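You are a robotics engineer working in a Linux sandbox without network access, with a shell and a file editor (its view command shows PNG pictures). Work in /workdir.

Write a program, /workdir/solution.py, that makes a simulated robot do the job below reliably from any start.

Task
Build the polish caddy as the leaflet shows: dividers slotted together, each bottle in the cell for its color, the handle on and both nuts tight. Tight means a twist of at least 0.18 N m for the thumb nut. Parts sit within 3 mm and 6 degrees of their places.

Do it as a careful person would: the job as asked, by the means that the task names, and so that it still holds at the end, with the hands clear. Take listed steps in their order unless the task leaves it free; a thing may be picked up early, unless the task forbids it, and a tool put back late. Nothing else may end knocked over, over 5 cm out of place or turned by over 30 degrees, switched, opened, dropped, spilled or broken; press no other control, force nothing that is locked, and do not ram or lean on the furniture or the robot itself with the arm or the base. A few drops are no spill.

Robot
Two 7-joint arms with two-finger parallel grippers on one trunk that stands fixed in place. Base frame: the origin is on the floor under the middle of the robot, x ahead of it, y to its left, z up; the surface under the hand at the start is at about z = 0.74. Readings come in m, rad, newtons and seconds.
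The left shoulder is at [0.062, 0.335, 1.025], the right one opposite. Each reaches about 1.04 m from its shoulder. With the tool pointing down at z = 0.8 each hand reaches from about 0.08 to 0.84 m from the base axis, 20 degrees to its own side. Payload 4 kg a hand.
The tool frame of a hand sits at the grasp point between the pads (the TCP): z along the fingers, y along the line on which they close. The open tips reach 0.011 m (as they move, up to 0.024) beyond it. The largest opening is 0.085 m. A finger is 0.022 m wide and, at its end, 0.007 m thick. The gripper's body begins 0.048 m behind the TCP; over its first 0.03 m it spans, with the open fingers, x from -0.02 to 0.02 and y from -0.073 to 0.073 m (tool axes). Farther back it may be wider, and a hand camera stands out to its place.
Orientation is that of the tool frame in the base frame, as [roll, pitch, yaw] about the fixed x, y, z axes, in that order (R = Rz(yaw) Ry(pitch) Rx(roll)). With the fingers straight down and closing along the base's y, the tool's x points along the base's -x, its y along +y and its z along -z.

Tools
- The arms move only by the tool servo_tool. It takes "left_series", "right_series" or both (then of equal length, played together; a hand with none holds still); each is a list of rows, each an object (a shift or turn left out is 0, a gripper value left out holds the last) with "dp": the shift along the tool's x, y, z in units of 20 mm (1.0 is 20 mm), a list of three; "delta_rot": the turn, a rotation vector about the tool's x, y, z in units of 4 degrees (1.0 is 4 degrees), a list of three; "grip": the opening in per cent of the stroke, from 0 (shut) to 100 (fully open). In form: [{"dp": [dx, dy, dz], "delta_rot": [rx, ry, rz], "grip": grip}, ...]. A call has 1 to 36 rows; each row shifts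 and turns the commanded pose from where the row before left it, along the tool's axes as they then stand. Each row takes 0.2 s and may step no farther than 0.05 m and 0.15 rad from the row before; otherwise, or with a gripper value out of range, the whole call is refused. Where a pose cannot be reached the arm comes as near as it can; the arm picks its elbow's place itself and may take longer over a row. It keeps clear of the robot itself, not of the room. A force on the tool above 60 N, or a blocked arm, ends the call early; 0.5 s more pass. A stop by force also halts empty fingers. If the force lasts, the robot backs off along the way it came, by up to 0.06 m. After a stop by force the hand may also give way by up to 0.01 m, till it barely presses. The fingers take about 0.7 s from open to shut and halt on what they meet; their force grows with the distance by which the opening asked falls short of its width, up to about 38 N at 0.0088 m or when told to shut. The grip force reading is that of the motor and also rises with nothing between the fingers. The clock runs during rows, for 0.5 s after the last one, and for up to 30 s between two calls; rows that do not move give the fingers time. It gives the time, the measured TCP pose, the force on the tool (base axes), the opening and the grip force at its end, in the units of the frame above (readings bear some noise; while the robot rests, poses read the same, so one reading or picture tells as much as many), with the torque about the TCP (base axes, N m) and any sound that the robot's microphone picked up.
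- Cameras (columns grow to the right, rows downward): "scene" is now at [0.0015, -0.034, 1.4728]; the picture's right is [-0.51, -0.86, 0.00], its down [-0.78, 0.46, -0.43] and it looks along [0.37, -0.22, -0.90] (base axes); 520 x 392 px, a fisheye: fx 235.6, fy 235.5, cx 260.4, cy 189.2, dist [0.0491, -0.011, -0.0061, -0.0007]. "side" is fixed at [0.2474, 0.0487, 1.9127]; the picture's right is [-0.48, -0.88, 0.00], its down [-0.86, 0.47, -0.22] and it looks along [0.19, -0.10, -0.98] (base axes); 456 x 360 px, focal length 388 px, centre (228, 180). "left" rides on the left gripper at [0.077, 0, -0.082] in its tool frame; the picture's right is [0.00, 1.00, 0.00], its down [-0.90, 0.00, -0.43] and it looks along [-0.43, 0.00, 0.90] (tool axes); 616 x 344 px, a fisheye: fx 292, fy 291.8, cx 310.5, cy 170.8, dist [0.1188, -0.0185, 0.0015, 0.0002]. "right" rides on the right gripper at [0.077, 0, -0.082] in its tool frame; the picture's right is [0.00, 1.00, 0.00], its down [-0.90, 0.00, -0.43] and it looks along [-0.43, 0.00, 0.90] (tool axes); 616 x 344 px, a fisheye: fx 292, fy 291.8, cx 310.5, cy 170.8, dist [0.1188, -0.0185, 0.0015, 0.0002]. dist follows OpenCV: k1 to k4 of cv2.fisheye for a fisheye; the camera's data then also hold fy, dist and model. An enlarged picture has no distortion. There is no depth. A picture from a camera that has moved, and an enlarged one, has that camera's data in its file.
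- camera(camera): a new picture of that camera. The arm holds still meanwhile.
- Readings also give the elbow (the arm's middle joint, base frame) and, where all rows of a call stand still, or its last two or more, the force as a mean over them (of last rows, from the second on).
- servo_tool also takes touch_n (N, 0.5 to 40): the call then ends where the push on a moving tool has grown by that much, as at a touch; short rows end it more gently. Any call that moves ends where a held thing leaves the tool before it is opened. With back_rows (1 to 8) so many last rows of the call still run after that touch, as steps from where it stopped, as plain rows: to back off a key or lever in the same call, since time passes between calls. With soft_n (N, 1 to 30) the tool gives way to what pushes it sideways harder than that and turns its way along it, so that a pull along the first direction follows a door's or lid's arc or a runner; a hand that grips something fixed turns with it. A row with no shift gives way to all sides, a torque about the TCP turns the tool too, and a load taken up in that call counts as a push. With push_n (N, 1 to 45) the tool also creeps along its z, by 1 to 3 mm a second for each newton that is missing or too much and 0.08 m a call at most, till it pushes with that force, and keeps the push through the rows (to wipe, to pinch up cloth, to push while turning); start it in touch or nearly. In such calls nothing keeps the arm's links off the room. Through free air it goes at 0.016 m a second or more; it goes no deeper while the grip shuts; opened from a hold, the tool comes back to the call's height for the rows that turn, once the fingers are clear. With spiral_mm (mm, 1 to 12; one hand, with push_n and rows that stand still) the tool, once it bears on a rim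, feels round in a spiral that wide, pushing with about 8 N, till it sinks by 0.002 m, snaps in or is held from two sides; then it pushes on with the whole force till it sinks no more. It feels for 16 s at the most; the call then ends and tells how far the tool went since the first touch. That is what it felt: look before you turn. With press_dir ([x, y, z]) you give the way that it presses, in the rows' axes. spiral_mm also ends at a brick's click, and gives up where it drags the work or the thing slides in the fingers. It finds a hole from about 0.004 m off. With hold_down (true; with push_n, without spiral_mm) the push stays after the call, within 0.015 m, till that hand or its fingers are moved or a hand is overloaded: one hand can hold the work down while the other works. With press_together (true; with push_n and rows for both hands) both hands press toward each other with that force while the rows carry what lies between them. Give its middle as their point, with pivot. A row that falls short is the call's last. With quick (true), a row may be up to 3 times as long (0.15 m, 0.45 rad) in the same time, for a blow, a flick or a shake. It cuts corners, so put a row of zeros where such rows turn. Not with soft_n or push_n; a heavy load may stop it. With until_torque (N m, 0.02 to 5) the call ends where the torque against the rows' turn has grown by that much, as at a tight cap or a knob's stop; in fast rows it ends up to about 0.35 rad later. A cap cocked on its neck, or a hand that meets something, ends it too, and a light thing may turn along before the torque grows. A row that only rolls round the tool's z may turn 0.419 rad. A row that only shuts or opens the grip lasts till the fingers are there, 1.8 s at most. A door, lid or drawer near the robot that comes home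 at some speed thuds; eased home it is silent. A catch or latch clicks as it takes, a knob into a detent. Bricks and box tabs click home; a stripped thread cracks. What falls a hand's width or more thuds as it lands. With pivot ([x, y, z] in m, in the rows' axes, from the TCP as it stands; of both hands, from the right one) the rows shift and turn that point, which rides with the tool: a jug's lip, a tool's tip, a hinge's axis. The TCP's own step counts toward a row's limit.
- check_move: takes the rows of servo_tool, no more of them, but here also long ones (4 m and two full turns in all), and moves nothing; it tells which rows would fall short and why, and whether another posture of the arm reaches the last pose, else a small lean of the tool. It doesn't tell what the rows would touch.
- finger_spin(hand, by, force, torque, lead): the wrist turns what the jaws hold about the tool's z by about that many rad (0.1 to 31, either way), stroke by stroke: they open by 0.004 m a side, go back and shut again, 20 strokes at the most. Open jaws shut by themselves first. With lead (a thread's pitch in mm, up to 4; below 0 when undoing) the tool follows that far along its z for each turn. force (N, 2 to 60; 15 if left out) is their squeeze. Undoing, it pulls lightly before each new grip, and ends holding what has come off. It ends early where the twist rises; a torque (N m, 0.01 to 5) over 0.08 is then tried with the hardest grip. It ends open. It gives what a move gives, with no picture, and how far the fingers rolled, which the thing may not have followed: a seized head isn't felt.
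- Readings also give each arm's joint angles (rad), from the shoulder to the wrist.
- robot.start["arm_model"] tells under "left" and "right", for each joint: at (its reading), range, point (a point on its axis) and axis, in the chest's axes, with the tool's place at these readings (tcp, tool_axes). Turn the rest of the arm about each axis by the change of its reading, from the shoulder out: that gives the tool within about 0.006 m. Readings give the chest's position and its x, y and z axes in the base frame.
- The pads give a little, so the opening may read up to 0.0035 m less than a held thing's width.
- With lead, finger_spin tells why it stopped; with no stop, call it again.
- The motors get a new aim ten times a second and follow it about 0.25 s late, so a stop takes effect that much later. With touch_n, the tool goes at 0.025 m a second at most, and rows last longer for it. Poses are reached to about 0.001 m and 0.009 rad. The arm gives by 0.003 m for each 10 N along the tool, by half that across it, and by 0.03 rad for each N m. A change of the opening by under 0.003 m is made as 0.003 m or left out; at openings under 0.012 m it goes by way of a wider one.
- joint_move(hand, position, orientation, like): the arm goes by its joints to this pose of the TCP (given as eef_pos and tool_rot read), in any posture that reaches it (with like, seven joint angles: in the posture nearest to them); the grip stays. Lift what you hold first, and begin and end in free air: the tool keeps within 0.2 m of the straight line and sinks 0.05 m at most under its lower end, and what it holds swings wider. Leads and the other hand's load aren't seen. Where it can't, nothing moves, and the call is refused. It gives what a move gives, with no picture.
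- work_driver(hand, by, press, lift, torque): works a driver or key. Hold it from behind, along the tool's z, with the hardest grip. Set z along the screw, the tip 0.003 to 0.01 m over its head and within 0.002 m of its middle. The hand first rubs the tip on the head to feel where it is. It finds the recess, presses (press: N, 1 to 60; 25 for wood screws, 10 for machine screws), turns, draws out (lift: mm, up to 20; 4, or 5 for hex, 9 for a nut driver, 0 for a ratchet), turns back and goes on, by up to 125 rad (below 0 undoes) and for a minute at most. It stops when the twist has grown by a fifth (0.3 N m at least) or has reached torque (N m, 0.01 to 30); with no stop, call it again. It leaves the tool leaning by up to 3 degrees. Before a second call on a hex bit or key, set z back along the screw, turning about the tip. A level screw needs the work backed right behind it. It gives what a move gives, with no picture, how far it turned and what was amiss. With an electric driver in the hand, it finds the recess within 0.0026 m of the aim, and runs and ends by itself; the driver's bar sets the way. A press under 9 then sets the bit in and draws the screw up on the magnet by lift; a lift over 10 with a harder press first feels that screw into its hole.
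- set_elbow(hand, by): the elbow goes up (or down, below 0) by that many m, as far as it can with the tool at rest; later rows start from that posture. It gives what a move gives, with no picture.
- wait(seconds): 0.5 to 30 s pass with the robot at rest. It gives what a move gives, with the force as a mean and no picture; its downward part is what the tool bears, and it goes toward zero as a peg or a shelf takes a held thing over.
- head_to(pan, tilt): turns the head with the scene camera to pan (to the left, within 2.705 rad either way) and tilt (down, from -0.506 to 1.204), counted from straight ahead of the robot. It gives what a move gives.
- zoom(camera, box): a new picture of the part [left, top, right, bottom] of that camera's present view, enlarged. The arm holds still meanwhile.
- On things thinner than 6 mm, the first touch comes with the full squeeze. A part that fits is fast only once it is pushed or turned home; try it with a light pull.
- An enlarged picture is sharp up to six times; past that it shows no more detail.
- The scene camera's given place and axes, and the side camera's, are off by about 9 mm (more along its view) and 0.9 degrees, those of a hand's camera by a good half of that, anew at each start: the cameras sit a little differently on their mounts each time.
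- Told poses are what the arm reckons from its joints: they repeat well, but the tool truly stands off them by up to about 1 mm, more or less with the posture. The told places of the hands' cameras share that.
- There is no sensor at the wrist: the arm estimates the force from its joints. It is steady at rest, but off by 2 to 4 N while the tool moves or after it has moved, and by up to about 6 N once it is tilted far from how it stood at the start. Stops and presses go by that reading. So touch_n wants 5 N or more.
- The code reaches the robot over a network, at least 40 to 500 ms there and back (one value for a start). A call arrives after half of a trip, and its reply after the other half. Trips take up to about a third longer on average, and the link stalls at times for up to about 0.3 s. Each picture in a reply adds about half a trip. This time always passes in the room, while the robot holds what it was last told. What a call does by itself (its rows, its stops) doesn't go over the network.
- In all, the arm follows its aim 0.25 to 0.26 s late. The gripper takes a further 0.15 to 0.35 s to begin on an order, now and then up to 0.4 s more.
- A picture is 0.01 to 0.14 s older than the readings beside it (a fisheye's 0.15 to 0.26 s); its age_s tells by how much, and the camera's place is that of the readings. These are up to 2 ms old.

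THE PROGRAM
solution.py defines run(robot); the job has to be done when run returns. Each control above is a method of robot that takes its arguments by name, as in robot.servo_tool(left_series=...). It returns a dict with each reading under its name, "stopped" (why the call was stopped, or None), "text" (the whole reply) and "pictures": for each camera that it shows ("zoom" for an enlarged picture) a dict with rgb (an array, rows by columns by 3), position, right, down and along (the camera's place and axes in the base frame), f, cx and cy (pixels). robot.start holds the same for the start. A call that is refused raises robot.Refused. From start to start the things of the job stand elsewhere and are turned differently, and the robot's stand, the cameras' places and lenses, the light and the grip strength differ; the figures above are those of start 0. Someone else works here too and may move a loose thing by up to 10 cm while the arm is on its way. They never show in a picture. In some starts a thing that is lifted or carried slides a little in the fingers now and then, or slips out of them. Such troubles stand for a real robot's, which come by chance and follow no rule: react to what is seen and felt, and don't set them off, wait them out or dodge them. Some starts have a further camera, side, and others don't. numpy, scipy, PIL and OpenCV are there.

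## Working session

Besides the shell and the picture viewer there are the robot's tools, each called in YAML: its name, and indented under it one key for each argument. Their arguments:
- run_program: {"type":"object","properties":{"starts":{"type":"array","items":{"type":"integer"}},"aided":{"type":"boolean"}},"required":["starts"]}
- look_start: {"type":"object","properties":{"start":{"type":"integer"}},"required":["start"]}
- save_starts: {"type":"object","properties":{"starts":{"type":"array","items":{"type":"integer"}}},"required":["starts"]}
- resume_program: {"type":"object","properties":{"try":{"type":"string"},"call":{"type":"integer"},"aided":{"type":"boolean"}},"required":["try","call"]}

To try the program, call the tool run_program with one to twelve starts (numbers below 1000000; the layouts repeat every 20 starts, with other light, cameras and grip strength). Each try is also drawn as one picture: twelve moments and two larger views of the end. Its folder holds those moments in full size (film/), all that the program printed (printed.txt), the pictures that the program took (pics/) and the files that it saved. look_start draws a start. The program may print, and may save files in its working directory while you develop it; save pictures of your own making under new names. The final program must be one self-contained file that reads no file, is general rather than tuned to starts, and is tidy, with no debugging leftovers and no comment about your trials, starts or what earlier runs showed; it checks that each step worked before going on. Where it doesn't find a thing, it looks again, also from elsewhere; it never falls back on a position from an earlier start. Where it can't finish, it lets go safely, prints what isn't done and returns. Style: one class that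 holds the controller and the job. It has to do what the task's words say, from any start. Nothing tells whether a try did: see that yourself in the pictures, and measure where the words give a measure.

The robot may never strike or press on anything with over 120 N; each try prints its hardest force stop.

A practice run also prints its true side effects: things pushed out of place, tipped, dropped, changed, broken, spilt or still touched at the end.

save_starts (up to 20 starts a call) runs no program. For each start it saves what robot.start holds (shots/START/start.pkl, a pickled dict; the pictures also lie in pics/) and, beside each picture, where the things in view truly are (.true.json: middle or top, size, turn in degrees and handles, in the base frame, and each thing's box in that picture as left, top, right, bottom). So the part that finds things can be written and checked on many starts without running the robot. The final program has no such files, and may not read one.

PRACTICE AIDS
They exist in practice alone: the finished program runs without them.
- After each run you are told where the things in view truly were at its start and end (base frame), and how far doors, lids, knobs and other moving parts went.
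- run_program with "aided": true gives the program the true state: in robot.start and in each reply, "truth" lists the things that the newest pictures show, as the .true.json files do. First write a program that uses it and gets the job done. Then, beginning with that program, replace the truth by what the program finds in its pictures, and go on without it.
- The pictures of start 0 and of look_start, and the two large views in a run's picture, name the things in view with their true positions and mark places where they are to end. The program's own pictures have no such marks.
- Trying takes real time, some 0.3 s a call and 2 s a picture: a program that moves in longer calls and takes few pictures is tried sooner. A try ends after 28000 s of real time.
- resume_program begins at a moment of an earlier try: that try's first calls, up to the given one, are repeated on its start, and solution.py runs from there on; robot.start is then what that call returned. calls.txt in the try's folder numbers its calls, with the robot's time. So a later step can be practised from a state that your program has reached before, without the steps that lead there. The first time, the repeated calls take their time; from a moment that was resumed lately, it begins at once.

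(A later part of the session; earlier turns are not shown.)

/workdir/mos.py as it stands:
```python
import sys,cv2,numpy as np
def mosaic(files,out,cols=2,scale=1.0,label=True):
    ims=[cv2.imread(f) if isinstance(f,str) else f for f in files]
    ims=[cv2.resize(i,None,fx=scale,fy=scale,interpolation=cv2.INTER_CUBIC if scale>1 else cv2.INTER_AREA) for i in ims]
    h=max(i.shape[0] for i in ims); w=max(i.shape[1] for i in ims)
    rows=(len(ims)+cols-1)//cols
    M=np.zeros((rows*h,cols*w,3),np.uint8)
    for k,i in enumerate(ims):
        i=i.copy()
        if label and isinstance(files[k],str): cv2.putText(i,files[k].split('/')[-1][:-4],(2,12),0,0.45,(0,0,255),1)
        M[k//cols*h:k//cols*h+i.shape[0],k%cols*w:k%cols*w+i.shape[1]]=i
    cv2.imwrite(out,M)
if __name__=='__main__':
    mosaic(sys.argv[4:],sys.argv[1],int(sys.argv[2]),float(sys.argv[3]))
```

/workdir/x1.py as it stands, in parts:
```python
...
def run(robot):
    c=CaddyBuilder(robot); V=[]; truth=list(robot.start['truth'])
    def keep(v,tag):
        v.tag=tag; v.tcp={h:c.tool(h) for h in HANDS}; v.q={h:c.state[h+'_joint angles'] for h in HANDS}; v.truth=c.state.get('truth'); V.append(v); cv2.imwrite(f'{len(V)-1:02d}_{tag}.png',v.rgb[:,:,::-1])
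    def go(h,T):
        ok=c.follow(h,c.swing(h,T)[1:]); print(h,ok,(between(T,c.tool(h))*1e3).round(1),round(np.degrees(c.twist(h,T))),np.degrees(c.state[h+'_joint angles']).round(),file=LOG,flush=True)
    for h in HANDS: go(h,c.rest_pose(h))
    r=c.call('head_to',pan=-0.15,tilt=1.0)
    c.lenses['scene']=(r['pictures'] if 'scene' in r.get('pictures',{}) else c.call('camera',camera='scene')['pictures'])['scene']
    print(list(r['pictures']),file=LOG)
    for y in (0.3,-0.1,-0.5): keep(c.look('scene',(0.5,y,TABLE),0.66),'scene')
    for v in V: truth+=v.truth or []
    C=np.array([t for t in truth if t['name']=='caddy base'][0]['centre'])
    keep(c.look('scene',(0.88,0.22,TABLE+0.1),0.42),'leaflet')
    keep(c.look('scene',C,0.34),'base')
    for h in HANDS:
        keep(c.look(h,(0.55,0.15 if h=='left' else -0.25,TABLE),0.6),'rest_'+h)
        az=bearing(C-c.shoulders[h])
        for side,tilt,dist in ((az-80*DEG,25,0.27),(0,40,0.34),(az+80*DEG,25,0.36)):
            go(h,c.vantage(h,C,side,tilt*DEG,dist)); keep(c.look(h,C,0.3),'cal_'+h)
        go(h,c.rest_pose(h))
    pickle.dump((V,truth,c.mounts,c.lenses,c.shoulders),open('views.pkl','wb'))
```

```bash
cd /workdir && cat runs/014_start0/log.txt; python3 mos.py v/a.png 4 0.7 runs/014_start0/[01]*.png
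```

```text
left True [ 0.2  0.  -0.8  1.6  0.8 -3.1] 51 [-31.  13.  32.  89. -30. 105. -45.]
right True [ 0.  -0.4  0.  -0.1 -4.6 -2.8] -53 [-14.  18.  59.  88. -34. 108. -38.]
[]
left True [-1.1 -0.8  0.8 -5.6 -4.2 -3. ] -76 [ 39.  39. -32.  81.  21.  66.  60.]
left True [ 0.4 -0.6 -1.2 -6.3  2.6 -2.9] 39 [ 38.  53.  -3.  40.  -7.  98. -40.]
left True [-0.1 -0.6  0.5 -1.6  0.8  5.6] 72 [ 49.  32.   6.  71.  -3.  77. -69.]
left True [-0.6 -1.5 -0.   0.9  0.8  1.9] 51 [-13.  16.  57.  90. -33. 109. -38.]
right True [ 1.4  0.3  0.4 -1.6  1.3  2.5] -75 [ 47.  21.  17. 106.  -7.  54. -67.]
right True [-0.2  0.7  0.5 -3.1  0.1  1.9] -27 [ 29.  39.   6.  69.  -9.  86. -23.]
right True [-0.1 -0.9 -1.  -0.5  1.3 -5. ] 70 [ 30.  19. -25.  94.   8.  69.  63.]
right True [-0.1  1.2  1.5  0.8  4.4  2.4] -53 [-30.  13.  34.  88. -29. 103. -46.]
```

View /workdir/v/a.png

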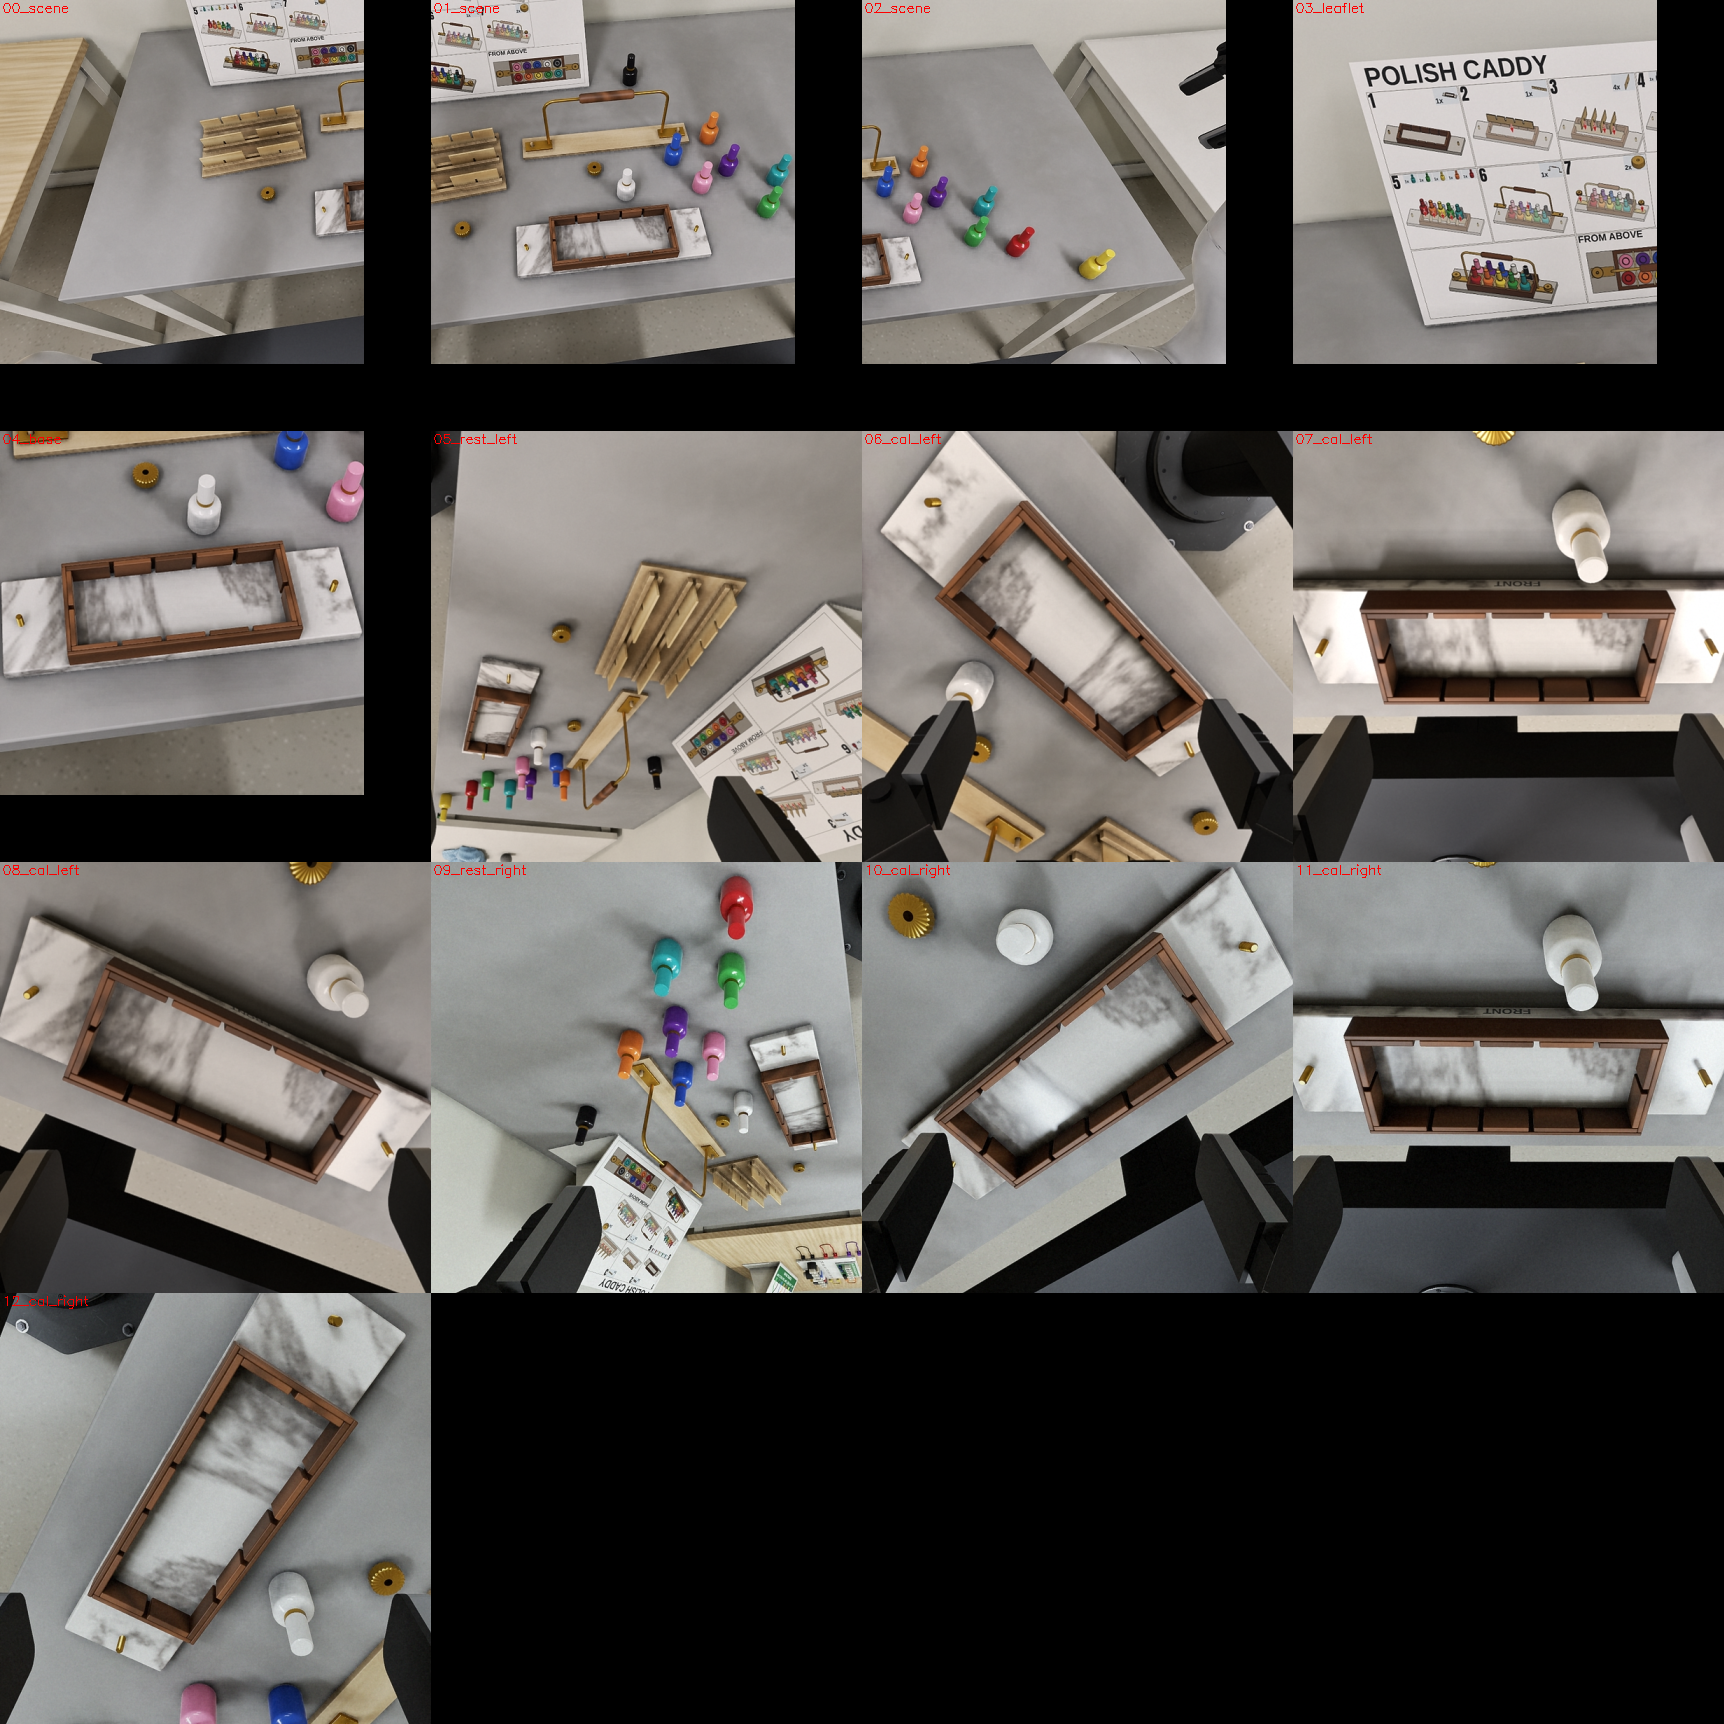

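```bash
cd /workdir && sed -i "s/for y in (0.3,-0.1,-0.5): keep(c.look('scene',(0.5,y,TABLE),0.66),'scene')/for y in (0.28,-0.1,-0.48): keep(c.look('scene',(0.54,y,TABLE),0.72),'scene')/; s/(0.88,0.22,TABLE+0.1),0.42/(0.88,0.16,TABLE+0.08),0.5/; s/(0.55,0.15 if h=='left' else -0.25,TABLE),0.6/(0.56,0.05 if h=='left' else -0.15,TABLE),0.9/" x1.py && cat src/a_head.py src/b_parts.py src/c_move.py src/d_fit.py x1.py > solution.py
```

```text
(no output)
```

run_program:
  starts: [1,2,3,4,5,6,7,8,9,10,11,12]
  aided: true

```text
start 1: the program ran to its end; ended at 58 s after 27 calls; force stops 0; side effects: none; picture: runs/015_start1/film.png
truly, at the start (base frame, m): caddy base middle [0.522, -0.004, 0.759], turned -87.0 degrees; long divider middle [0.568, 0.318, 0.767], turned -89.0 degrees; short divider middle [0.517, 0.376, 0.767], turned -89.0 degrees; short divider middle [0.519, 0.26, 0.767], turned -89.0 degrees; short divider middle [0.467, 0.375, 0.767], turned -89.0 degrees; short divider middle [0.469, 0.259, 0.767], turned -89.0 degrees; gel polish bottle middle [0.405, -0.244, 0.778], turned 73.0 degrees; gel polish bottle middle [0.367, -0.05, 0.778], turned -153.0 degrees; gel polish bottle middle [0.424, -0.177, 0.778], turned 131.0 degrees; gel polish bottle middle [0.695, -0.414, 0.778], turned 21.0 degrees; gel polish bottle middle [0.692, -0.143, 0.778], turned 77.0 degrees; gel polish bottle middle [0.55, -0.241, 0.778], turned -26.0 degrees; gel polish bottle middle [0.587, -0.391, 0.778], turned -70.0 degrees; gel polish bottle middle [0.627, -0.29, 0.778], turned 26.0 degrees; gel polish bottle middle [0.452, -0.346, 0.778], turned 67.0 degrees; gel polish bottle middle [0.368, 0.011, 0.778], turned -23.0 degrees
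truly, at the end (base frame, m): caddy base middle [0.522, -0.004, 0.759], turned -87.0 degrees; long divider middle [0.568, 0.318, 0.767], turned -89.0 degrees; short divider middle [0.517, 0.376, 0.767], turned -89.0 degrees; short divider middle [0.519, 0.26, 0.767], turned -89.0 degrees; short divider middle [0.467, 0.375, 0.767], turned -89.0 degrees; short divider middle [0.469, 0.259, 0.767], turned -89.0 degrees; gel polish bottle middle [0.405, -0.244, 0.778], turned 73.0 degrees; gel polish bottle middle [0.367, -0.05, 0.778], turned -153.0 degrees; gel polish bottle middle [0.424, -0.177, 0.778], turned 131.0 degrees; gel polish bottle middle [0.695, -0.414, 0.778], turned 21.0 degrees; gel polish bottle middle [0.692, -0.143, 0.778], turned 77.0 degrees; gel polish bottle middle [0.55, -0.241, 0.778], turned -26.0 degrees; gel polish bottle middle [0.587, -0.391, 0.778], turned -70.0 degrees; gel polish bottle middle [0.627, -0.29, 0.778], turned 26.0 degrees; gel polish bottle middle [0.452, -0.346, 0.778], turned 67.0 degrees; gel polish bottle middle [0.368, 0.011, 0.778], turned -23.0 degrees

start 2: the program ran to its end; ended at 63 s after 26 calls; force stops 0; side effects: none; picture: runs/015_start2/film.png
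truly, at the start (base frame, m): caddy base middle [0.359, -0.133, 0.759], turned -97.0 degrees; long divider middle [0.46, 0.17, 0.767], turned -90.0 degrees; short divider middle [0.41, 0.228, 0.767], turned -90.0 degrees; short divider middle [0.41, 0.112, 0.767], turned -90.0 degrees; short divider middle [0.36, 0.228, 0.767], turned -90.0 degrees; short divider middle [0.36, 0.112, 0.767], turned -90.0 degrees; gel polish bottle middle [0.377, -0.456, 0.778], turned 22.0 degrees; gel polish bottle middle [0.478, -0.248, 0.778], turned -65.0 degrees; gel polish bottle middle [0.451, -0.52, 0.778], turned 174.0 degrees; gel polish bottle middle [0.297, -0.647, 0.778], turned 43.0 degrees; gel polish bottle middle [0.473, -0.314, 0.778], turned -45.0 degrees; gel polish bottle middle [0.278, -0.497, 0.778], turned -143.0 degrees; gel polish bottle middle [0.532, -0.417, 0.778], turned 118.0 degrees; gel polish bottle middle [0.277, -0.372, 0.778], turned -129.0 degrees; gel polish bottle middle [0.376, -0.582, 0.778], turned 97.0 degrees; gel polish bottle middle [0.464, -0.407, 0.778], turned -44.0 degrees
truly, at the end (base frame, m): caddy base middle [0.359, -0.133, 0.759], turned -97.0 degrees; long divider middle [0.46, 0.17, 0.767], turned -90.0 degrees; short divider middle [0.41, 0.228, 0.767], turned -90.0 degrees; short divider middle [0.41, 0.112, 0.767], turned -90.0 degrees; short divider middle [0.36, 0.228, 0.767], turned -90.0 degrees; short divider middle [0.36, 0.112, 0.767], turned -90.0 degrees; gel polish bottle middle [0.377, -0.456, 0.778], turned 22.0 degrees; gel polish bottle middle [0.478, -0.248, 0.778], turned -65.0 degrees; gel polish bottle middle [0.451, -0.52, 0.778], turned 174.0 degrees; gel polish bottle middle [0.297, -0.647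, 0.778], turned 43.0 degrees; gel polish bottle middle [0.473, -0.314, 0.778], turned -45.0 degrees; gel polish bottle middle [0.278, -0.497, 0.778], turned -143.0 degrees; gel polish bottle middle [0.532, -0.417, 0.778], turned 118.0 degrees; gel polish bottle middle [0.277, -0.372, 0.778], turned -129.0 degrees; gel polish bottle middle [0.376, -0.582, 0.778], turned 97.0 degrees; gel polish bottle middle [0.464, -0.407, 0.778], turned -44.0 degrees

start 3: the program ran to its end; ended at 49 s after 26 calls; force stops 0; side effects: none; picture: runs/015_start3/film.png
truly, at the start (base frame, m): caddy base middle [0.539, -0.127, 0.759], turned -89.0 degrees; long divider middle [0.499, 0.21, 0.767], turned -73.0 degrees; short divider middle [0.434, 0.251, 0.767], turned -73.0 degrees; short divider middle [0.468, 0.14, 0.767], turned -73.0 degrees; short divider middle [0.386, 0.237, 0.767], turned -73.0 degrees; short divider middle [0.42, 0.126, 0.767], turned -73.0 degrees; gel polish bottle middle [0.528, -0.495, 0.778], turned -150.0 degrees; gel polish bottle middle [0.365, -0.568, 0.778], turned 171.0 degrees; gel polish bottle middle [0.429, -0.548, 0.778], turned -21.0 degrees; gel polish bottle middle [0.71, -0.261, 0.778], turned 116.0 degrees; gel polish bottle middle [0.413, -0.378, 0.778], turned -107.0 degrees; gel polish bottle middle [0.38, -0.315, 0.778], turned 146.0 degrees; gel polish bottle middle [0.582, -0.356, 0.778], turned 3.0 degrees; gel polish bottle middle [0.766, -0.295, 0.778], turned 95.0 degrees; gel polish bottle middle [0.616, -0.514, 0.778], turned 53.0 degrees; gel polish bottle middle [0.38, 0.004, 0.778], turned 117.0 degrees
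truly, at the end (base frame, m): caddy base middle [0.539, -0.127, 0.759], turned -89.0 degrees; long divider middle [0.499, 0.21, 0.767], turned -73.0 degrees; short divider middle [0.434, 0.251, 0.767], turned -73.0 degrees; short divider middle [0.468, 0.14, 0.767], turned -73.0 degrees; short divider middle [0.386, 0.237, 0.767], turned -73.0 degrees; short divider middle [0.42, 0.126, 0.767], turned -73.0 degrees; gel polish bottle middle [0.528, -0.495, 0.778], turned -150.0 degrees; gel polish bottle middle [0.365, -0.568, 0.778], turned 171.0 degrees; gel polish bottle middle [0.429, -0.548, 0.778], turned -21.0 degrees; gel polish bottle middle [0.71, -0.261, 0.778], turned 116.0 degrees; gel polish bottle middle [0.413, -0.378, 0.778], turned -107.0 degrees; gel polish bottle middle [0.38, -0.315, 0.778], turned 146.0 degrees; gel polish bottle middle [0.582, -0.356, 0.778], turned 3.0 degrees; gel polish bottle middle [0.766, -0.295, 0.778], turned 95.0 degrees; gel polish bottle middle [0.616, -0.514, 0.778], turned 53.0 degrees; gel polish bottle middle [0.38, 0.004, 0.778], turned 117.0 degrees

start 4: the program ran to its end; ended at 60 s after 27 calls; force stops 0; side effects: none; picture: runs/015_start4/film.png
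truly, at the start (base frame, m): caddy base middle [0.584, -0.019, 0.759], turned 94.0 degrees; long divider middle [0.604, 0.298, 0.767], turned -81.0 degrees; short divider middle [0.546, 0.348, 0.767], turned -81.0 degrees; short divider middle [0.563, 0.233, 0.767], turned -81.0 degrees; short divider middle [0.496, 0.34, 0.767], turned -81.0 degrees; short divider middle [0.514, 0.226, 0.767], turned -81.0 degrees; gel polish bottle middle [0.577, -0.535, 0.778], turned -70.0 degrees; gel polish bottle middle [0.695, -0.226, 0.778], turned 66.0 degrees; gel polish bottle middle [0.485, -0.412, 0.778], turned 79.0 degrees; gel polish bottle middle [0.462, -0.028, 0.778], turned -126.0 degrees; gel polish bottle middle [0.417, -0.366, 0.778], turned -117.0 degrees; gel polish bottle middle [0.636, -0.396, 0.778], turned -39.0 degrees; gel polish bottle middle [0.456, -0.088, 0.778], turned 69.0 degrees; gel polish bottle middle [0.492, -0.328, 0.778], turned -33.0 degrees; gel polish bottle middle [0.488, -0.259, 0.778], turned 172.0 degrees; gel polish bottle middle [0.389, -0.011, 0.778], turned 110.0 degrees
truly, at the end (base frame, m): caddy base middle [0.584, -0.019, 0.759], turned 94.0 degrees; long divider middle [0.604, 0.298, 0.767], turned -81.0 degrees; short divider middle [0.546, 0.348, 0.767], turned -81.0 degrees; short divider middle [0.563, 0.233, 0.767], turned -81.0 degrees; short divider middle [0.496, 0.34, 0.767], turned -81.0 degrees; short divider middle [0.514, 0.226, 0.767], turned -81.0 degrees; gel polish bottle middle [0.577, -0.535, 0.778], turned -70.0 degrees; gel polish bottle middle [0.695, -0.226, 0.778], turned 66.0 degrees; gel polish bottle middle [0.485, -0.412, 0.778], turned 79.0 degrees; gel polish bottle middle [0.462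, -0.028, 0.778], turned -126.0 degrees; gel polish bottle middle [0.417, -0.366, 0.778], turned -117.0 degrees; gel polish bottle middle [0.636, -0.396, 0.778], turned -39.0 degrees; gel polish bottle middle [0.456, -0.088, 0.778], turned 69.0 degrees; gel polish bottle middle [0.492, -0.328, 0.778], turned -33.0 degrees; gel polish bottle middle [0.488, -0.259, 0.778], turned 172.0 degrees; gel polish bottle middle [0.389, -0.011, 0.778], turned 110.0 degrees

start 5: the program ran to its end; ended at 66 s after 27 calls; force stops 0; side effects: none; picture: runs/015_start5/film.png
truly, at the start (base frame, m): caddy base middle [0.414, 0.01, 0.759], turned -91.0 degrees; long divider middle [0.51, 0.35, 0.767], turned -93.0 degrees; short divider middle [0.463, 0.41, 0.767], turned -93.0 degrees; short divider middle [0.458, 0.294, 0.767], turned -93.0 degrees; short divider middle [0.413, 0.413, 0.767], turned -93.0 degrees; short divider middle [0.408, 0.297, 0.767], turned -93.0 degrees; gel polish bottle middle [0.455, -0.384, 0.778], turned -53.0 degrees; gel polish bottle middle [0.338, -0.353, 0.778], turned -1.0 degrees; gel polish bottle middle [0.433, -0.228, 0.778], turned 178.0 degrees; gel polish bottle middle [0.267, -0.166, 0.778], turned -89.0 degrees; gel polish bottle middle [0.266, -0.426, 0.778], turned -61.0 degrees; gel polish bottle middle [0.409, -0.454, 0.778], turned -114.0 degrees; gel polish bottle middle [0.302, -0.49, 0.778], turned 125.0 degrees; gel polish bottle middle [0.356, -0.249, 0.778], turned -94.0 degrees; gel polish bottle middle [0.316, -0.095, 0.778], turned 107.0 degrees; gel polish bottle middle [0.578, -0.239, 0.778], turned -174.0 degrees
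truly, at the end (base frame, m): caddy base middle [0.414, 0.01, 0.759], turned -91.0 degrees; long divider middle [0.51, 0.35, 0.767], turned -93.0 degrees; short divider middle [0.463, 0.41, 0.767], turned -93.0 degrees; short divider middle [0.458, 0.294, 0.767], turned -93.0 degrees; short divider middle [0.413, 0.413, 0.767], turned -93.0 degrees; short divider middle [0.408, 0.297, 0.767], turned -93.0 degrees; gel polish bottle middle [0.455, -0.384, 0.778], turned -53.0 degrees; gel polish bottle middle [0.338, -0.353, 0.778], turned -1.0 degrees; gel polish bottle middle [0.433, -0.228, 0.778], turned 178.0 degrees; gel polish bottle middle [0.267, -0.166, 0.778], turned -89.0 degrees; gel polish bottle middle [0.266, -0.426, 0.778], turned -61.0 degrees; gel polish bottle middle [0.409, -0.454, 0.778], turned -114.0 degrees; gel polish bottle middle [0.302, -0.49, 0.778], turned 125.0 degrees; gel polish bottle middle [0.356, -0.249, 0.778], turned -94.0 degrees; gel polish bottle middle [0.316, -0.095, 0.778], turned 107.0 degrees; gel polish bottle middle [0.578, -0.239, 0.778], turned -174.0 degrees

start 6: the program ran to its end; ended at 56 s after 27 calls; force stops 0; side effects: none; picture: runs/015_start6/film.png
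truly, at the start (base frame, m): caddy base middle [0.624, -0.059, 0.759], turned 88.0 degrees; long divider middle [0.704, 0.343, 0.767], turned -88.0 degrees; short divider middle [0.652, 0.399, 0.767], turned -88.0 degrees; short divider middle [0.657, 0.283, 0.767], turned -88.0 degrees; short divider middle [0.602, 0.397, 0.767], turned -88.0 degrees; short divider middle [0.607, 0.281, 0.767], turned -88.0 degrees; gel polish bottle middle [0.66, -0.323, 0.778], turned -35.0 degrees; gel polish bottle middle [0.758, -0.276, 0.778], turned -166.0 degrees; gel polish bottle middle [0.583, -0.43, 0.778], turned 152.0 degrees; gel polish bottle middle [0.532, -0.26, 0.778], turned -178.0 degrees; gel polish bottle middle [0.511, -0.005, 0.778], turned 111.0 degrees; gel polish bottle middle [0.76, -0.432, 0.778], turned -70.0 degrees; gel polish bottle middle [0.863, -0.099, 0.778], turned -149.0 degrees; gel polish bottle middle [0.468, -0.108, 0.778], turned -14.0 degrees; gel polish bottle middle [0.515, -0.476, 0.778], turned 84.0 degrees; gel polish bottle middle [0.449, -0.463, 0.778], turned -137.0 degrees
truly, at the end (base frame, m): caddy base middle [0.624, -0.059, 0.759], turned 88.0 degrees; long divider middle [0.704, 0.343, 0.767], turned -88.0 degrees; short divider middle [0.652, 0.399, 0.767], turned -88.0 degrees; short divider middle [0.657, 0.283, 0.767], turned -88.0 degrees; short divider middle [0.602, 0.397, 0.767], turned -88.0 degrees; short divider middle [0.607, 0.281, 0.767], turned -88.0 degrees; gel polish bottle middle [0.66, -0.323, 0.778], turned -35.0 degrees; gel polish bottle middle [0.758, -0.276, 0.778], turned -166.0 degrees; gel polish bottle middle [0.583, -0.43, 0.778], turned 152.0 degrees; gel polish bottle middle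 [0.532, -0.26, 0.778], turned -178.0 degrees; gel polish bottle middle [0.511, -0.005, 0.778], turned 111.0 degrees; gel polish bottle middle [0.76, -0.432, 0.778], turned -70.0 degrees; gel polish bottle middle [0.863, -0.099, 0.778], turned -149.0 degrees; gel polish bottle middle [0.468, -0.108, 0.778], turned -14.0 degrees; gel polish bottle middle [0.515, -0.476, 0.778], turned 84.0 degrees; gel polish bottle middle [0.449, -0.463, 0.778], turned -137.0 degrees

start 7: the program ran to its end; ended at 66 s after 27 calls; force stops 0; side effects: none; picture: runs/015_start7/film.png
truly, at the start (base frame, m): caddy base middle [0.471, 0.056, 0.759], turned 83.0 degrees; long divider middle [0.501, 0.371, 0.767], turned -92.0 degrees; short divider middle [0.453, 0.431, 0.767], turned -92.0 degrees; short divider middle [0.449, 0.315, 0.767], turned -92.0 degrees; short divider middle [0.403, 0.432, 0.767], turned -92.0 degrees; short divider middle [0.399, 0.317, 0.767], turned -92.0 degrees; gel polish bottle middle [0.414, -0.307, 0.778], turned 134.0 degrees; gel polish bottle middle [0.48, -0.335, 0.778], turned 166.0 degrees; gel polish bottle middle [0.488, -0.226, 0.778], turned -107.0 degrees; gel polish bottle middle [0.314, -0.411, 0.778], turned -63.0 degrees; gel polish bottle middle [0.387, -0.388, 0.778], turned -164.0 degrees; gel polish bottle middle [0.346, -0.188, 0.778], turned 95.0 degrees; gel polish bottle middle [0.562, -0.474, 0.778], turned -146.0 degrees; gel polish bottle middle [0.634, -0.208, 0.778], turned 21.0 degrees; gel polish bottle middle [0.406, -0.473, 0.778], turned 148.0 degrees; gel polish bottle middle [0.352, -0.247, 0.778], turned 81.0 degrees
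truly, at the end (base frame, m): caddy base middle [0.471, 0.056, 0.759], turned 83.0 degrees; long divider middle [0.501, 0.371, 0.767], turned -92.0 degrees; short divider middle [0.453, 0.431, 0.767], turned -92.0 degrees; short divider middle [0.449, 0.315, 0.767], turned -92.0 degrees; short divider middle [0.403, 0.432, 0.767], turned -92.0 degrees; short divider middle [0.399, 0.317, 0.767], turned -92.0 degrees; gel polish bottle middle [0.414, -0.307, 0.778], turned 134.0 degrees; gel polish bottle middle [0.48, -0.335, 0.778], turned 166.0 degrees; gel polish bottle middle [0.488, -0.226, 0.778], turned -107.0 degrees; gel polish bottle middle [0.314, -0.411, 0.778], turned -63.0 degrees; gel polish bottle middle [0.387, -0.388, 0.778], turned -164.0 degrees; gel polish bottle middle [0.346, -0.188, 0.778], turned 95.0 degrees; gel polish bottle middle [0.562, -0.474, 0.778], turned -146.0 degrees; gel polish bottle middle [0.634, -0.208, 0.778], turned 21.0 degrees; gel polish bottle middle [0.406, -0.473, 0.778], turned 148.0 degrees; gel polish bottle middle [0.352, -0.247, 0.778], turned 81.0 degrees

start 8: the program ran to its end; ended at 59 s after 27 calls; force stops 0; side effects: none; picture: runs/015_start8/film.png
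truly, at the start (base frame, m): caddy base middle [0.58, -0.028, 0.759], turned -94.0 degrees; long divider middle [0.587, 0.384, 0.767], turned -54.0 degrees; short divider middle [0.513, 0.401, 0.767], turned -54.0 degrees; short divider middle [0.582, 0.308, 0.767], turned -54.0 degrees; short divider middle [0.472, 0.371, 0.767], turned -54.0 degrees; short divider middle [0.541, 0.278, 0.767], turned -54.0 degrees; gel polish bottle middle [0.482, -0.228, 0.778], turned 36.0 degrees; gel polish bottle middle [0.483, -0.067, 0.778], turned -117.0 degrees; gel polish bottle middle [0.496, -0.385, 0.778], turned 144.0 degrees; gel polish bottle middle [0.521, -0.488, 0.778], turned -87.0 degrees; gel polish bottle middle [0.658, -0.266, 0.778], turned 100.0 degrees; gel polish bottle middle [0.371, -0.188, 0.778], turned -120.0 degrees; gel polish bottle middle [0.714, -0.249, 0.778], turned 68.0 degrees; gel polish bottle middle [0.564, -0.308, 0.778], turned 23.0 degrees; gel polish bottle middle [0.444, -0.481, 0.778], turned -113.0 degrees; gel polish bottle middle [0.738, -0.432, 0.778], turned 70.0 degrees
truly, at the end (base frame, m): caddy base middle [0.58, -0.028, 0.759], turned -94.0 degrees; long divider middle [0.587, 0.384, 0.767], turned -54.0 degrees; short divider middle [0.513, 0.401, 0.767], turned -54.0 degrees; short divider middle [0.582, 0.308, 0.767], turned -54.0 degrees; short divider middle [0.472, 0.371, 0.767], turned -54.0 degrees; short divider middle [0.541, 0.278, 0.767], turned -54.0 degrees; gel polish bottle middle [0.482, -0.228, 0.778], turned 36.0 degrees; gel polish bottle middle [0.483, -0.067, 0.778], turned -117.0 degrees; gel polish bottle middle [0.496, -0.385, 0.778], turned 144.0 degrees; gel polish bottle middle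 [0.521, -0.488, 0.778], turned -87.0 degrees; gel polish bottle middle [0.658, -0.266, 0.778], turned 100.0 degrees; gel polish bottle middle [0.371, -0.188, 0.778], turned -120.0 degrees; gel polish bottle middle [0.714, -0.249, 0.778], turned 68.0 degrees; gel polish bottle middle [0.564, -0.308, 0.778], turned 23.0 degrees; gel polish bottle middle [0.444, -0.481, 0.778], turned -113.0 degrees; gel polish bottle middle [0.738, -0.432, 0.778], turned 70.0 degrees

start 9: the program ran to its end; ended at 63 s after 26 calls; force stops 0; side effects: none; picture: runs/015_start9/film.png
truly, at the start (base frame, m): caddy base middle [0.471, -0.166, 0.759], turned -88.0 degrees; long divider middle [0.424, 0.189, 0.767], turned -97.0 degrees; short divider middle [0.382, 0.253, 0.767], turned -97.0 degrees; short divider middle [0.367, 0.138, 0.767], turned -97.0 degrees; short divider middle [0.332, 0.259, 0.767], turned -97.0 degrees; short divider middle [0.318, 0.144, 0.767], turned -97.0 degrees; gel polish bottle middle [0.33, -0.527, 0.778], turned -98.0 degrees; gel polish bottle middle [0.485, -0.61, 0.778], turned -130.0 degrees; gel polish bottle middle [0.733, -0.207, 0.778], turned 111.0 degrees; gel polish bottle middle [0.523, -0.405, 0.778], turned 18.0 degrees; gel polish bottle middle [0.445, -0.494, 0.778], turned 2.0 degrees; gel polish bottle middle [0.315, -0.3, 0.778], turned -14.0 degrees; gel polish bottle middle [0.375, -0.268, 0.778], turned -44.0 degrees; gel polish bottle middle [0.395, -0.389, 0.778], turned 131.0 degrees; gel polish bottle middle [0.305, -0.638, 0.778], turned 67.0 degrees; gel polish bottle middle [0.58, -0.523, 0.778], turned 90.0 degrees
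truly, at the end (base frame, m): caddy base middle [0.471, -0.166, 0.759], turned -88.0 degrees; long divider middle [0.424, 0.189, 0.767], turned -97.0 degrees; short divider middle [0.382, 0.253, 0.767], turned -97.0 degrees; short divider middle [0.367, 0.138, 0.767], turned -97.0 degrees; short divider middle [0.332, 0.259, 0.767], turned -97.0 degrees; short divider middle [0.318, 0.144, 0.767], turned -97.0 degrees; gel polish bottle middle [0.33, -0.527, 0.778], turned -98.0 degrees; gel polish bottle middle [0.485, -0.61, 0.778], turned -130.0 degrees; gel polish bottle middle [0.733, -0.207, 0.778], turned 111.0 degrees; gel polish bottle middle [0.523, -0.405, 0.778], turned 18.0 degrees; gel polish bottle middle [0.445, -0.494, 0.778], turned 2.0 degrees; gel polish bottle middle [0.315, -0.3, 0.778], turned -14.0 degrees; gel polish bottle middle [0.375, -0.268, 0.778], turned -44.0 degrees; gel polish bottle middle [0.395, -0.389, 0.778], turned 131.0 degrees; gel polish bottle middle [0.305, -0.638, 0.778], turned 67.0 degrees; gel polish bottle middle [0.58, -0.523, 0.778], turned 90.0 degrees

start 10: the program ran to its end; ended at 53 s after 26 calls; force stops 0; side effects: none; picture: runs/015_start10/film.png
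truly, at the start (base frame, m): caddy base middle [0.527, -0.141, 0.759], turned -93.0 degrees; long divider middle [0.567, 0.234, 0.767], turned -67.0 degrees; short divider middle [0.498, 0.268, 0.767], turned -67.0 degrees; short divider middle [0.543, 0.161, 0.767], turned -67.0 degrees; short divider middle [0.452, 0.249, 0.767], turned -67.0 degrees; short divider middle [0.497, 0.142, 0.767], turned -67.0 degrees; gel polish bottle middle [0.619, -0.43, 0.778], turned -90.0 degrees; gel polish bottle middle [0.625, -0.491, 0.778], turned -113.0 degrees; gel polish bottle middle [0.576, -0.673, 0.778], turned 145.0 degrees; gel polish bottle middle [0.377, -0.5, 0.778], turned 26.0 degrees; gel polish bottle middle [0.657, -0.368, 0.778], turned 83.0 degrees; gel polish bottle middle [0.524, -0.509, 0.778], turned 81.0 degrees; gel polish bottle middle [0.73, -0.228, 0.778], turned 43.0 degrees; gel polish bottle middle [0.4, -0.329, 0.778], turned -38.0 degrees; gel polish bottle middle [0.444, -0.477, 0.778], turned -82.0 degrees; gel polish bottle middle [0.412, -0.148, 0.778], turned 46.0 degrees
truly, at the end (base frame, m): caddy base middle [0.527, -0.141, 0.759], turned -93.0 degrees; long divider middle [0.567, 0.234, 0.767], turned -67.0 degrees; short divider middle [0.498, 0.268, 0.767], turned -67.0 degrees; short divider middle [0.543, 0.161, 0.767], turned -67.0 degrees; short divider middle [0.452, 0.249, 0.767], turned -67.0 degrees; short divider middle [0.497, 0.142, 0.767], turned -67.0 degrees; gel polish bottle middle [0.619, -0.43, 0.778], turned -90.0 degrees; gel polish bottle middle [0.625, -0.491, 0.778], turned -113.0 degrees; gel polish bottle middle [0.576, -0.673, 0.778], turned 145.0 degrees; gel polish bottle middle [0.377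, -0.5, 0.778], turned 26.0 degrees; gel polish bottle middle [0.657, -0.368, 0.778], turned 83.0 degrees; gel polish bottle middle [0.524, -0.509, 0.778], turned 81.0 degrees; gel polish bottle middle [0.73, -0.228, 0.778], turned 43.0 degrees; gel polish bottle middle [0.4, -0.329, 0.778], turned -38.0 degrees; gel polish bottle middle [0.444, -0.477, 0.778], turned -82.0 degrees; gel polish bottle middle [0.412, -0.148, 0.778], turned 46.0 degrees

start 11: the program ran to its end; ended at 66 s after 27 calls; force stops 0; side effects: none; picture: runs/015_start11/film.png
truly, at the start (base frame, m): caddy base middle [0.55, 0.059, 0.759], turned -96.0 degrees; long divider middle [0.631, 0.421, 0.767], turned -83.0 degrees; short divider middle [0.574, 0.473, 0.767], turned -83.0 degrees; short divider middle [0.588, 0.357, 0.767], turned -83.0 degrees; short divider middle [0.525, 0.467, 0.767], turned -83.0 degrees; short divider middle [0.538, 0.352, 0.767], turned -83.0 degrees; gel polish bottle middle [0.413, -0.026, 0.778], turned -151.0 degrees; gel polish bottle middle [0.803, -0.168, 0.778], turned 96.0 degrees; gel polish bottle middle [0.487, -0.263, 0.778], turned -30.0 degrees; gel polish bottle middle [0.725, -0.18, 0.778], turned 137.0 degrees; gel polish bottle middle [0.511, -0.354, 0.778], turned -13.0 degrees; gel polish bottle middle [0.399, -0.09, 0.778], turned 79.0 degrees; gel polish bottle middle [0.685, -0.324, 0.778], turned -123.0 degrees; gel polish bottle middle [0.413, -0.249, 0.778], turned 121.0 degrees; gel polish bottle middle [0.539, -0.152, 0.778], turned -176.0 degrees; gel polish bottle middle [0.566, -0.244, 0.778], turned -115.0 degrees
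truly, at the end (base frame, m): caddy base middle [0.55, 0.059, 0.759], turned -96.0 degrees; long divider middle [0.631, 0.421, 0.767], turned -83.0 degrees; short divider middle [0.574, 0.473, 0.767], turned -83.0 degrees; short divider middle [0.588, 0.357, 0.767], turned -83.0 degrees; short divider middle [0.525, 0.467, 0.767], turned -83.0 degrees; short divider middle [0.538, 0.352, 0.767], turned -83.0 degrees; gel polish bottle middle [0.413, -0.026, 0.778], turned -151.0 degrees; gel polish bottle middle [0.803, -0.168, 0.778], turned 96.0 degrees; gel polish bottle middle [0.487, -0.263, 0.778], turned -30.0 degrees; gel polish bottle middle [0.725, -0.18, 0.778], turned 137.0 degrees; gel polish bottle middle [0.511, -0.354, 0.778], turned -13.0 degrees; gel polish bottle middle [0.399, -0.09, 0.778], turned 79.0 degrees; gel polish bottle middle [0.685, -0.324, 0.778], turned -123.0 degrees; gel polish bottle middle [0.413, -0.249, 0.778], turned 121.0 degrees; gel polish bottle middle [0.539, -0.152, 0.778], turned -176.0 degrees; gel polish bottle middle [0.566, -0.244, 0.778], turned -115.0 degrees

start 12: the program ran to its end; ended at 51 s after 26 calls; force stops 0; side effects: none; picture: runs/015_start12/film.png
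truly, at the start (base frame, m): caddy base middle [0.399, -0.163, 0.759], turned -98.0 degrees; long divider middle [0.422, 0.225, 0.767], turned -75.0 degrees; short divider middle [0.359, 0.269, 0.767], turned -75.0 degrees; short divider middle [0.389, 0.156, 0.767], turned -75.0 degrees; short divider middle [0.311, 0.256, 0.767], turned -75.0 degrees; short divider middle [0.34, 0.144, 0.767], turned -75.0 degrees; gel polish bottle middle [0.301, -0.512, 0.778], turned -38.0 degrees; gel polish bottle middle [0.284, -0.314, 0.778], turned -113.0 degrees; gel polish bottle middle [0.329, -0.381, 0.778], turned 153.0 degrees; gel polish bottle middle [0.345, -0.455, 0.778], turned 95.0 degrees; gel polish bottle middle [0.393, -0.618, 0.778], turned -71.0 degrees; gel polish bottle middle [0.368, -0.528, 0.778], turned 178.0 degrees; gel polish bottle middle [0.285, -0.157, 0.778], turned 44.0 degrees; gel polish bottle middle [0.566, -0.403, 0.778], turned -32.0 degrees; gel polish bottle middle [0.267, -0.625, 0.778], turned -28.0 degrees; gel polish bottle middle [0.257, -0.426, 0.778], turned 131.0 degrees
truly, at the end (base frame, m): caddy base middle [0.399, -0.163, 0.759], turned -98.0 degrees; long divider middle [0.422, 0.225, 0.767], turned -75.0 degrees; short divider middle [0.359, 0.269, 0.767], turned -75.0 degrees; short divider middle [0.389, 0.156, 0.767], turned -75.0 degrees; short divider middle [0.311, 0.256, 0.767], turned -75.0 degrees; short divider middle [0.34, 0.144, 0.767], turned -75.0 degrees; gel polish bottle middle [0.301, -0.512, 0.778], turned -38.0 degrees; gel polish bottle middle [0.284, -0.314, 0.778], turned -113.0 degrees; gel polish bottle middle [0.329, -0.381, 0.778], turned 153.0 degrees; gel polish bottle middle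 [0.345, -0.455, 0.778], turned 95.0 degrees; gel polish bottle middle [0.393, -0.618, 0.778], turned -71.0 degrees; gel polish bottle middle [0.368, -0.528, 0.778], turned 178.0 degrees; gel polish bottle middle [0.285, -0.157, 0.778], turned 44.0 degrees; gel polish bottle middle [0.566, -0.403, 0.778], turned -32.0 degrees; gel polish bottle middle [0.267, -0.625, 0.778], turned -28.0 degrees; gel polish bottle middle [0.257, -0.426, 0.778], turned 131.0 degrees
```

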